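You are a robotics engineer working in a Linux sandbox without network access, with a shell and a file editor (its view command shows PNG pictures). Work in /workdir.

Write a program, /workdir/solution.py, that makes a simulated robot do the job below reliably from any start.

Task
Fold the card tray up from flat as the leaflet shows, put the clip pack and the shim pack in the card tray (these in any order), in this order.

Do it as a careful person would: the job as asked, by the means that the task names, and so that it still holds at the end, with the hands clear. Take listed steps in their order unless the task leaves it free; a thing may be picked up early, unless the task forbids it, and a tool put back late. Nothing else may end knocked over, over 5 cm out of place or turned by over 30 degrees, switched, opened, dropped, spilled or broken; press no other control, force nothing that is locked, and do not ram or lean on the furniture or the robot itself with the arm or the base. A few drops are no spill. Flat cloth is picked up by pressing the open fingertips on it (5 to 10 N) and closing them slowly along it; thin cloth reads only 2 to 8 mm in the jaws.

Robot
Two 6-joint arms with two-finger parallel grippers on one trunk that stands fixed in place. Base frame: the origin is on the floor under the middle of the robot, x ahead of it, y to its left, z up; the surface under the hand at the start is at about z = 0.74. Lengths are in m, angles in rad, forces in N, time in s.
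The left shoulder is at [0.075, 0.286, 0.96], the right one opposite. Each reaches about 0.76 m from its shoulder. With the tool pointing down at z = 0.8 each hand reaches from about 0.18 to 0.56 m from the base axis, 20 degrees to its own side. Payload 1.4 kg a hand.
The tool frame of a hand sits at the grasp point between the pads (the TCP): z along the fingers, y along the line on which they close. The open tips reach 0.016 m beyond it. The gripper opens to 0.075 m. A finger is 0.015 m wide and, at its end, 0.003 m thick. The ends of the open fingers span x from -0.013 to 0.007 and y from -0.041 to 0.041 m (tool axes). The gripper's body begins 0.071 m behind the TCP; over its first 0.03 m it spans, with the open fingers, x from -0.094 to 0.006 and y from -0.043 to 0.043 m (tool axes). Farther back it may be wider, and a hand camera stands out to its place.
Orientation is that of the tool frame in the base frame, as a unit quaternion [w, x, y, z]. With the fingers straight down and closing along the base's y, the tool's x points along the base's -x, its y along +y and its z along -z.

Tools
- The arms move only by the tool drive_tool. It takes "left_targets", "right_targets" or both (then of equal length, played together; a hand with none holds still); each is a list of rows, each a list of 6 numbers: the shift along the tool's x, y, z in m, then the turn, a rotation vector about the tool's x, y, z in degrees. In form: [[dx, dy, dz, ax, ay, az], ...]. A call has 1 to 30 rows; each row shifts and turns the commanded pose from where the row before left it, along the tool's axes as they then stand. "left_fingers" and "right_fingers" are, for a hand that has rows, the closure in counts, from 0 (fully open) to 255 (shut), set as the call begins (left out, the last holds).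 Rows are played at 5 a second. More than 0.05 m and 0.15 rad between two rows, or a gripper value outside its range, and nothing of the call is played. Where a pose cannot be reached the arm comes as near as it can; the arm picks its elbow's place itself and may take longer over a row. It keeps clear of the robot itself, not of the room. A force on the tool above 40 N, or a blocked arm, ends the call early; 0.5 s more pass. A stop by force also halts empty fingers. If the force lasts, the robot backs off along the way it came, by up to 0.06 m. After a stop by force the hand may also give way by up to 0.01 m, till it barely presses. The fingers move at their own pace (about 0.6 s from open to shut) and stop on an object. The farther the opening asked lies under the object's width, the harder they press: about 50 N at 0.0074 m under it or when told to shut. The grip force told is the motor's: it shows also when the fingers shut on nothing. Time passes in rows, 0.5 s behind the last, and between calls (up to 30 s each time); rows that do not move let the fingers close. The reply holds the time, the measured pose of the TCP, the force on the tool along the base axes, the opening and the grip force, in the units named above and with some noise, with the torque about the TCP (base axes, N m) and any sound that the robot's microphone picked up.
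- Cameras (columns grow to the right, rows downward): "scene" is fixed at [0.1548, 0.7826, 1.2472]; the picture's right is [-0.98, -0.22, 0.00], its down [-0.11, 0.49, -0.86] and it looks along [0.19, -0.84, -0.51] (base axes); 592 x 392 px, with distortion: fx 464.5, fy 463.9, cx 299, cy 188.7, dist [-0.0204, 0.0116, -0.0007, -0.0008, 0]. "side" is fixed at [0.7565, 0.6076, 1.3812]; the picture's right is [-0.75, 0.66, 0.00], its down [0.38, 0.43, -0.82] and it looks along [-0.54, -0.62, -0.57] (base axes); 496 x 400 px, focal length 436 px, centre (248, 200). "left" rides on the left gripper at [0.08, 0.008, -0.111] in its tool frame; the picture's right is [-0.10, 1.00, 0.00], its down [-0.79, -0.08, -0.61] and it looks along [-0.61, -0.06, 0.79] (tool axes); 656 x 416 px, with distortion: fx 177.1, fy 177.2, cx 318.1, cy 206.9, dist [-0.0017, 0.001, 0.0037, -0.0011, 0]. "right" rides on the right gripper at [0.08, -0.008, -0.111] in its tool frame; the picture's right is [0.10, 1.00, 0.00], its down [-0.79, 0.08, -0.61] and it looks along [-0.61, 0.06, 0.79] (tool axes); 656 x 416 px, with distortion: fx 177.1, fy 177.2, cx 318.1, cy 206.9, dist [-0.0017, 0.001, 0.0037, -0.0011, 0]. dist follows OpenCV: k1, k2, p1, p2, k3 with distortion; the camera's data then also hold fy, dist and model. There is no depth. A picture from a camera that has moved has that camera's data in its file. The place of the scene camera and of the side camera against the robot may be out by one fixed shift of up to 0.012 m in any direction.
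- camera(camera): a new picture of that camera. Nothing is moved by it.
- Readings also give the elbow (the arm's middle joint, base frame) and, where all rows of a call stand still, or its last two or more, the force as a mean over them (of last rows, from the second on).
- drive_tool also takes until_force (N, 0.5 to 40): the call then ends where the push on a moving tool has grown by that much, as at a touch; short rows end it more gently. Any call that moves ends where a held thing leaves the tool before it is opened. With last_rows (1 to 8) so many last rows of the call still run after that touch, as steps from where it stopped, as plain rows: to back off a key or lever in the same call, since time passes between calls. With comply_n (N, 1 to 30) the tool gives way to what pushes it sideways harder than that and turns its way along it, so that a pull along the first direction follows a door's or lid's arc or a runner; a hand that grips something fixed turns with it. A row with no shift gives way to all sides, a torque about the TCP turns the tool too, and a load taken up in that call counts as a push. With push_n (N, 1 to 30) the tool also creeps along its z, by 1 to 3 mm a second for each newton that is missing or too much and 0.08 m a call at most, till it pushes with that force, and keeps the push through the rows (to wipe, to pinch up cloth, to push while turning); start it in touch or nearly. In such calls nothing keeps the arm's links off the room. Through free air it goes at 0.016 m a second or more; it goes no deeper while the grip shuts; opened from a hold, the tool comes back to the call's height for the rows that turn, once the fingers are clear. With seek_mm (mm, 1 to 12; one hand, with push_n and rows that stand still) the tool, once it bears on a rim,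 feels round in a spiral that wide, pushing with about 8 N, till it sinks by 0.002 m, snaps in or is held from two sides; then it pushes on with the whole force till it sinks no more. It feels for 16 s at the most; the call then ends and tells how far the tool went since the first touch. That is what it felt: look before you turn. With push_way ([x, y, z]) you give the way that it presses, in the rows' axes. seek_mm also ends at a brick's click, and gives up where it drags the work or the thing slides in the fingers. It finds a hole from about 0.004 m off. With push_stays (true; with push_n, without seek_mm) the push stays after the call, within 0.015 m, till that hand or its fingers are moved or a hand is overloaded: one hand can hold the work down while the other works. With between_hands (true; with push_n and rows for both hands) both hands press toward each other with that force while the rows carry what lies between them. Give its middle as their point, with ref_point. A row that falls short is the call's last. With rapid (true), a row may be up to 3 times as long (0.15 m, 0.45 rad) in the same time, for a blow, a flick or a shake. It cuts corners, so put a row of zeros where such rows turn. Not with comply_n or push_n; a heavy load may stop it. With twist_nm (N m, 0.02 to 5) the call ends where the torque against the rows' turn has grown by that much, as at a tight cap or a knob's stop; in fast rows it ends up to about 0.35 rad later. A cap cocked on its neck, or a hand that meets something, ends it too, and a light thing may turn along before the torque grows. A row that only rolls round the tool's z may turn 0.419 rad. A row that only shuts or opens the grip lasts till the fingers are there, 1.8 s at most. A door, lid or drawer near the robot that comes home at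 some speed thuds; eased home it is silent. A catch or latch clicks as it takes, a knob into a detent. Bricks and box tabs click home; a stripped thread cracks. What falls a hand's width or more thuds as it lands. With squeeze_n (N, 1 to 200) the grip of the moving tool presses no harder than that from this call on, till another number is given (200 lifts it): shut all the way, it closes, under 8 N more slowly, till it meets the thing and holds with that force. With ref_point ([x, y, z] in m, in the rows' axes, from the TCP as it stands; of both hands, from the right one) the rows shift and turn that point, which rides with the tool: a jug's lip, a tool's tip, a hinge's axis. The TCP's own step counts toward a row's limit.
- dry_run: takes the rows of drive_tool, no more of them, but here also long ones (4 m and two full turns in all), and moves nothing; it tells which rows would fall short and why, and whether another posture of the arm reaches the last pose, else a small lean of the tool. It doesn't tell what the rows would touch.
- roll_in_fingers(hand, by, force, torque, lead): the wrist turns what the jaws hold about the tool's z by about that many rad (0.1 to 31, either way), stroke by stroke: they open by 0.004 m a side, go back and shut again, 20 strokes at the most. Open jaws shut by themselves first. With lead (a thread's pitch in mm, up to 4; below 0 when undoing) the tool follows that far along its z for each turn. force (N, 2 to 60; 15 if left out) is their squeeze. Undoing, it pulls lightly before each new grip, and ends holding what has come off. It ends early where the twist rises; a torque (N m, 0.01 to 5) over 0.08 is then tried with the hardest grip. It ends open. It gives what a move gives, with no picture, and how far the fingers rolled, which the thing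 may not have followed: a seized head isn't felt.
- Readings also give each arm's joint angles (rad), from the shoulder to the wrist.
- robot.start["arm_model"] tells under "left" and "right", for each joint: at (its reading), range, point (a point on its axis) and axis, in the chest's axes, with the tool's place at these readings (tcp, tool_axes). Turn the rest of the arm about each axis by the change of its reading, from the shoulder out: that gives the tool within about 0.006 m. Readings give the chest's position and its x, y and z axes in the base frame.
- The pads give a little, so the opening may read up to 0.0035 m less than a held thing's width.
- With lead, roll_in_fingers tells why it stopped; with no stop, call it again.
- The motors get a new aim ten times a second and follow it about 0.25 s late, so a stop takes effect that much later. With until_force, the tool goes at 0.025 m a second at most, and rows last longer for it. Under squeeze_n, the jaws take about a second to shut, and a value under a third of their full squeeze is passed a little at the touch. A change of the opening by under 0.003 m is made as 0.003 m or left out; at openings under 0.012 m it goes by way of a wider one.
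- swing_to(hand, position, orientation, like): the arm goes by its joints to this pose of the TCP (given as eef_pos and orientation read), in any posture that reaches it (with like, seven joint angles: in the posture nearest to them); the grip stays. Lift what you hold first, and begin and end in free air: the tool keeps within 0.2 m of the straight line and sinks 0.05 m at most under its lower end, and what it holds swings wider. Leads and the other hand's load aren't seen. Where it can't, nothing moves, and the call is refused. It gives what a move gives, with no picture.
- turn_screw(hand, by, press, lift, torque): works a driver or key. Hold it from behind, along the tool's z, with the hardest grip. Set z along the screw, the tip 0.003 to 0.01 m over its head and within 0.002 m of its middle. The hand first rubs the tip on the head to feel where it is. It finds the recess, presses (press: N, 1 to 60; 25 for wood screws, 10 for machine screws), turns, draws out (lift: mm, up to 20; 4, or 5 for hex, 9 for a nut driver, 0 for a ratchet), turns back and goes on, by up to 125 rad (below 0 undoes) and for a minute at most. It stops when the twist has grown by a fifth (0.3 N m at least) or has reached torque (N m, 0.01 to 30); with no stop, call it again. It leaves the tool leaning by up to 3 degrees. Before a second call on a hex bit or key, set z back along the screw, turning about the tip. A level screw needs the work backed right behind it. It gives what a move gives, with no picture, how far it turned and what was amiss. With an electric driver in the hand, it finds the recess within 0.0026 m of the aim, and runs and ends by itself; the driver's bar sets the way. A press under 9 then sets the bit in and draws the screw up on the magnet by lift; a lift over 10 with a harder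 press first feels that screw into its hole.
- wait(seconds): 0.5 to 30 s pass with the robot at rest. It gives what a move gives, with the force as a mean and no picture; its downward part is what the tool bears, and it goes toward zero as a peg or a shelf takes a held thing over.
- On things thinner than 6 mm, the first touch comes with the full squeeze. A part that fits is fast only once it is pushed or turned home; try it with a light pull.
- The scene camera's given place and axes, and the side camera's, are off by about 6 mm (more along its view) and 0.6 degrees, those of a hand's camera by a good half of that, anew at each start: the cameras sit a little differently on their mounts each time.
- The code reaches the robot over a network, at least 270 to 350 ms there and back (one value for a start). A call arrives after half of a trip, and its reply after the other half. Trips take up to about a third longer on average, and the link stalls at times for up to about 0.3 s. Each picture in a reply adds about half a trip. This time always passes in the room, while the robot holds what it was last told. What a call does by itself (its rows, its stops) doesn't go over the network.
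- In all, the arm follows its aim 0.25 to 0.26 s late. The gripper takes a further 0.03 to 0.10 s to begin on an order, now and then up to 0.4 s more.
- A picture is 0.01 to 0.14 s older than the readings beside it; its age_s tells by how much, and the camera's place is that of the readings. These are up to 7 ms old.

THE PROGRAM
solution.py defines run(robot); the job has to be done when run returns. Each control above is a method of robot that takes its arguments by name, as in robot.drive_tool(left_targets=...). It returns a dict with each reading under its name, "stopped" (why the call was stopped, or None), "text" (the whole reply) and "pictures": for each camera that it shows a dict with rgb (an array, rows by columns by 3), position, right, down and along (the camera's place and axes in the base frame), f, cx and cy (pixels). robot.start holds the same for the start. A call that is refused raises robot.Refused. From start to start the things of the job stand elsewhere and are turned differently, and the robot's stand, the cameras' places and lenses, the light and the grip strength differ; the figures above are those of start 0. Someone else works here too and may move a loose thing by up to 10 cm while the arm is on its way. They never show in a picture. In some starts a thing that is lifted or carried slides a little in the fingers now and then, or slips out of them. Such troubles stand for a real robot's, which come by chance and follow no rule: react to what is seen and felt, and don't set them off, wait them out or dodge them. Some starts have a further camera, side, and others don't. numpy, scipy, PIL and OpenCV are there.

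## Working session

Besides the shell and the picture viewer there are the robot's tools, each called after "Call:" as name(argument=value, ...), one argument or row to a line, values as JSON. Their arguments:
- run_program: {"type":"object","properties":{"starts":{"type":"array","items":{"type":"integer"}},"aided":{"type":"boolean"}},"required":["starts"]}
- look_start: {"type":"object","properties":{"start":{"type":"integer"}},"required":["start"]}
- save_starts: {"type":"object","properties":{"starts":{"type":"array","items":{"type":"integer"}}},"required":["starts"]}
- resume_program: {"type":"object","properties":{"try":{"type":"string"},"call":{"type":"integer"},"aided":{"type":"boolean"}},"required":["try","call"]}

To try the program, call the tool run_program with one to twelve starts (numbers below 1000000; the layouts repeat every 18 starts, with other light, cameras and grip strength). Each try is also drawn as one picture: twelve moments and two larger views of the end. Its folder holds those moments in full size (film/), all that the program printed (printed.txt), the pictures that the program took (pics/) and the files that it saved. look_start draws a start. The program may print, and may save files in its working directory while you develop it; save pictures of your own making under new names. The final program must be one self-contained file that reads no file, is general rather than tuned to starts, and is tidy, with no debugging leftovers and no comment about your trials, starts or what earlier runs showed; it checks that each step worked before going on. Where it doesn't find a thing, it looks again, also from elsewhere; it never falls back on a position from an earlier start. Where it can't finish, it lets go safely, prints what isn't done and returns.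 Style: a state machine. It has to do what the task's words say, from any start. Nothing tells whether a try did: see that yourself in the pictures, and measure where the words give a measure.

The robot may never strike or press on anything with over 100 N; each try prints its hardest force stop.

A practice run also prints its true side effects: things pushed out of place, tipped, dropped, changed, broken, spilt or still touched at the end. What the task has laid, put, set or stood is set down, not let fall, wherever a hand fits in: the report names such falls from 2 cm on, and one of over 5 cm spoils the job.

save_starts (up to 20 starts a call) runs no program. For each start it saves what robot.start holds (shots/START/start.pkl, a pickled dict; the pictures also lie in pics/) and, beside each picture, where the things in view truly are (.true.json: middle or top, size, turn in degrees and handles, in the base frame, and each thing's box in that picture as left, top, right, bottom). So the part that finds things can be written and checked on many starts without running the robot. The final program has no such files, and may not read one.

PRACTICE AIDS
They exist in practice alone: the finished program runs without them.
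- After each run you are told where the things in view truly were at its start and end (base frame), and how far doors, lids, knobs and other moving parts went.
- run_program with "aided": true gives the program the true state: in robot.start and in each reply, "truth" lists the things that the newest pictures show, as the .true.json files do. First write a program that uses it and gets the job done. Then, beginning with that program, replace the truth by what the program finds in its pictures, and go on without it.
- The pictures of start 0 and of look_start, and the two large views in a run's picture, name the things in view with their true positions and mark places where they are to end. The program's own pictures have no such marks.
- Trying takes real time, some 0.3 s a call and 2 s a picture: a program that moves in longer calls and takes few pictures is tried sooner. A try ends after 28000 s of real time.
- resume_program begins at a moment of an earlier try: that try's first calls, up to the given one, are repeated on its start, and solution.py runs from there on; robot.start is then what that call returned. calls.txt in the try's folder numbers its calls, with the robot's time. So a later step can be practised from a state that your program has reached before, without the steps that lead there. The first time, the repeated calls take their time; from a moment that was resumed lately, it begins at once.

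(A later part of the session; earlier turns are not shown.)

View /workdir/v/a.png

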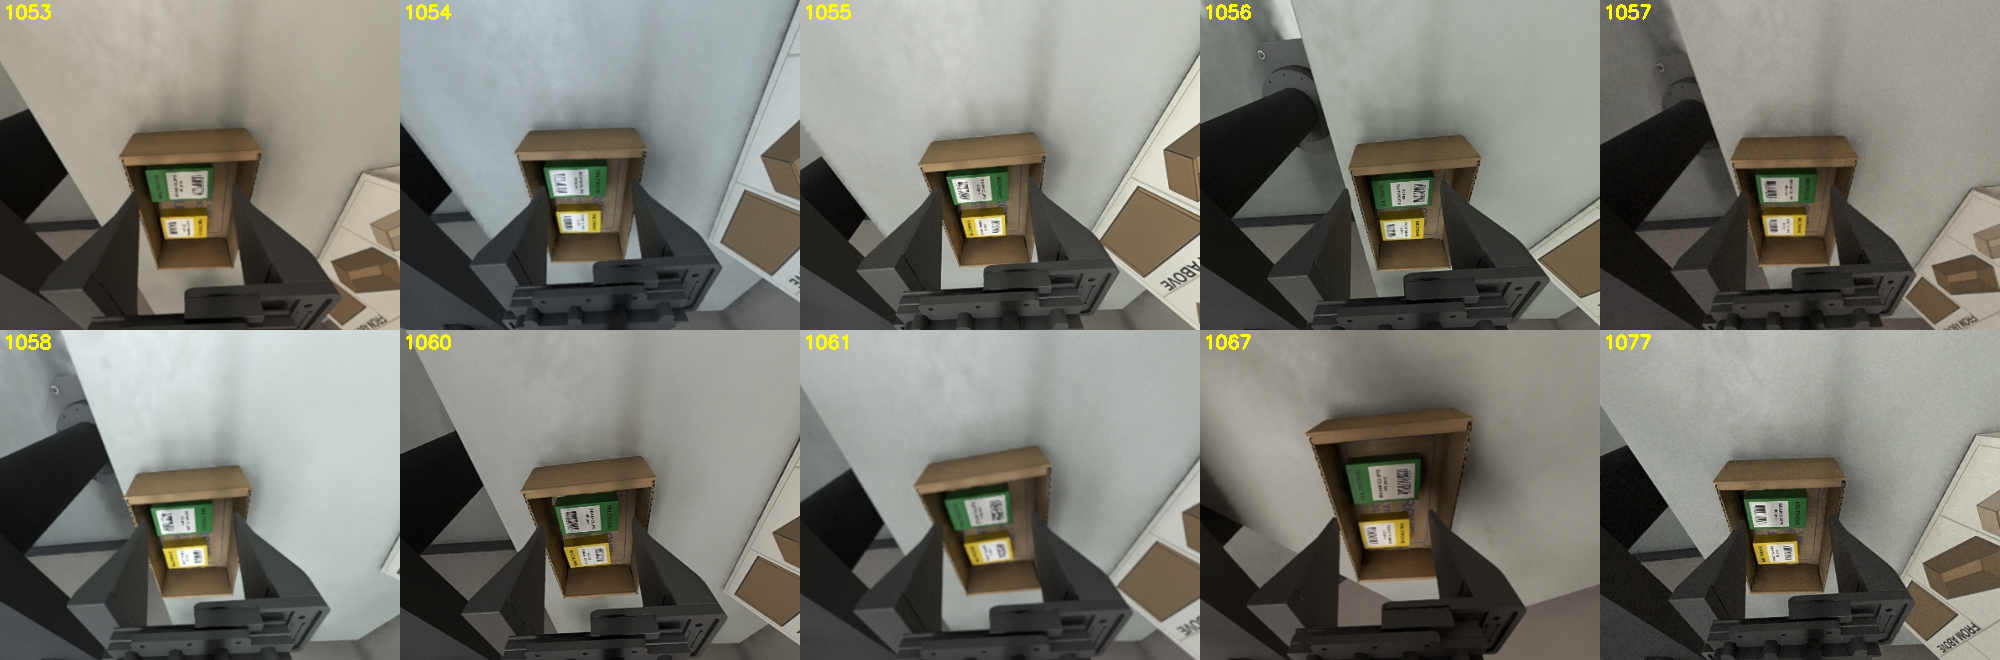

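View /workdir/v/b.png

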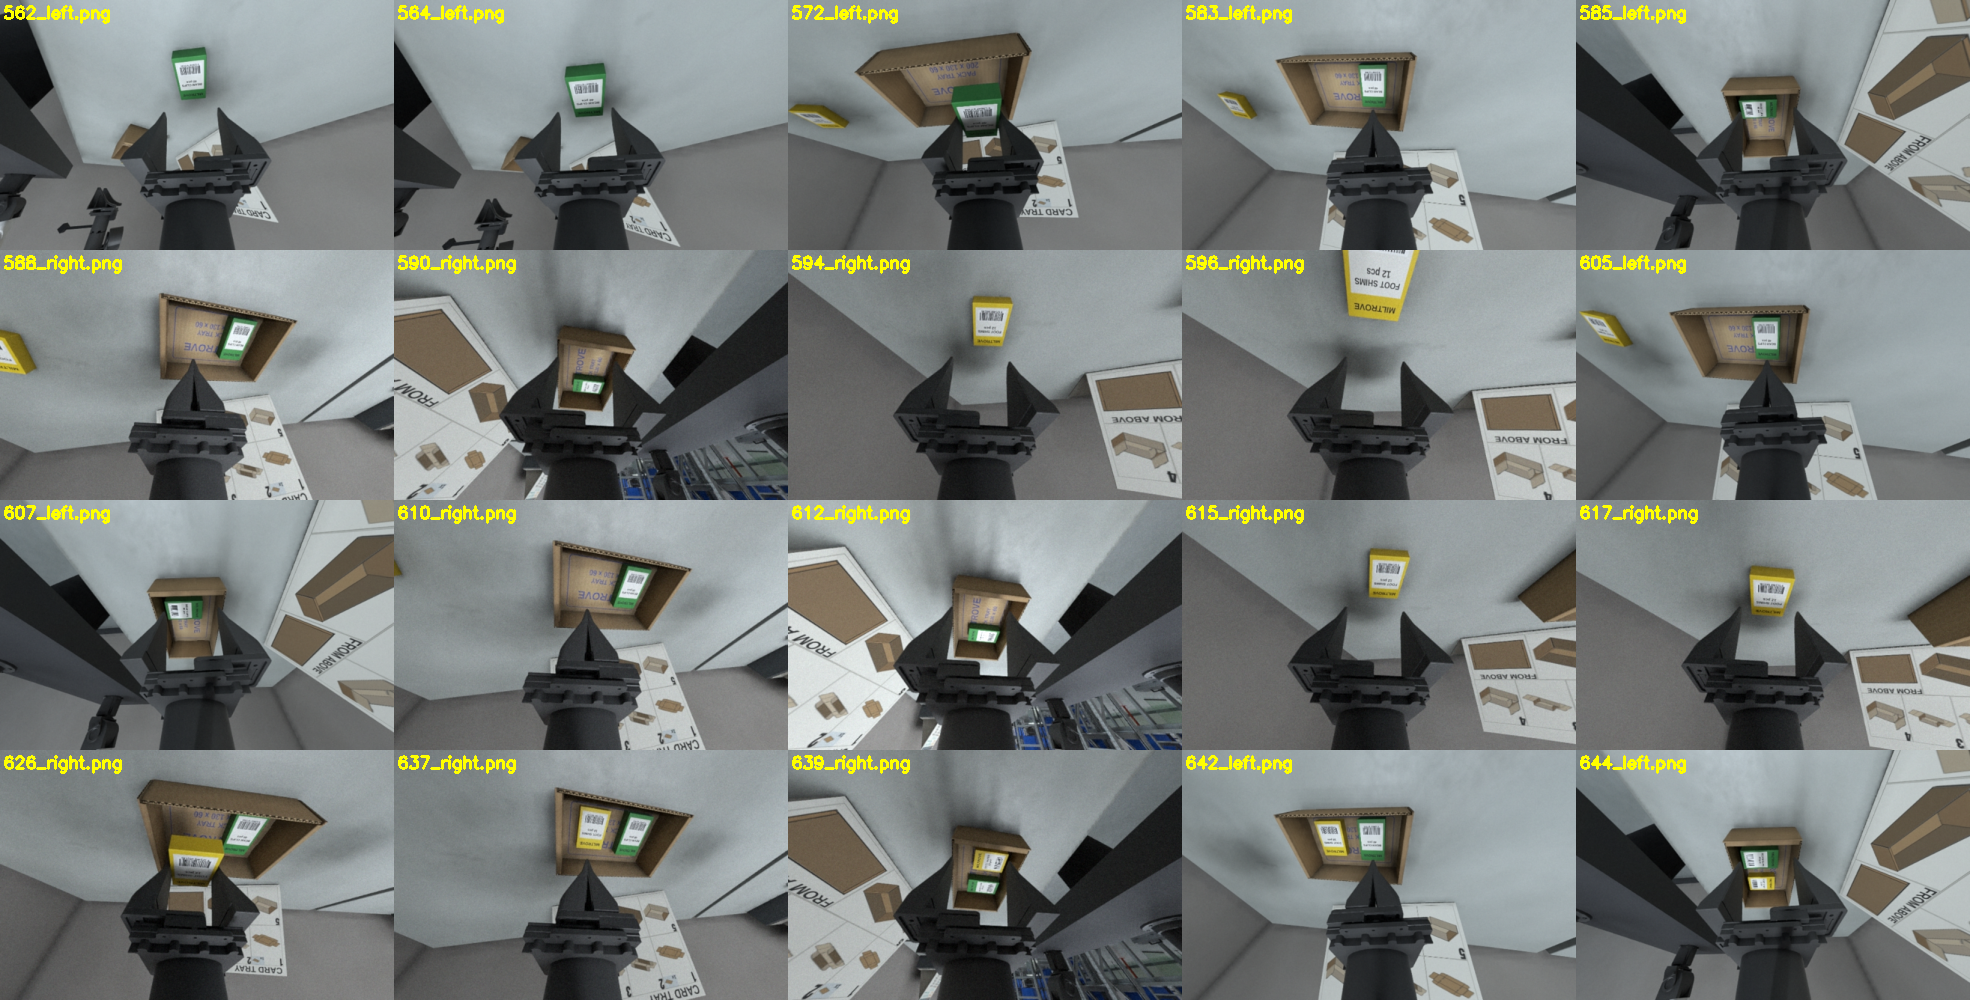

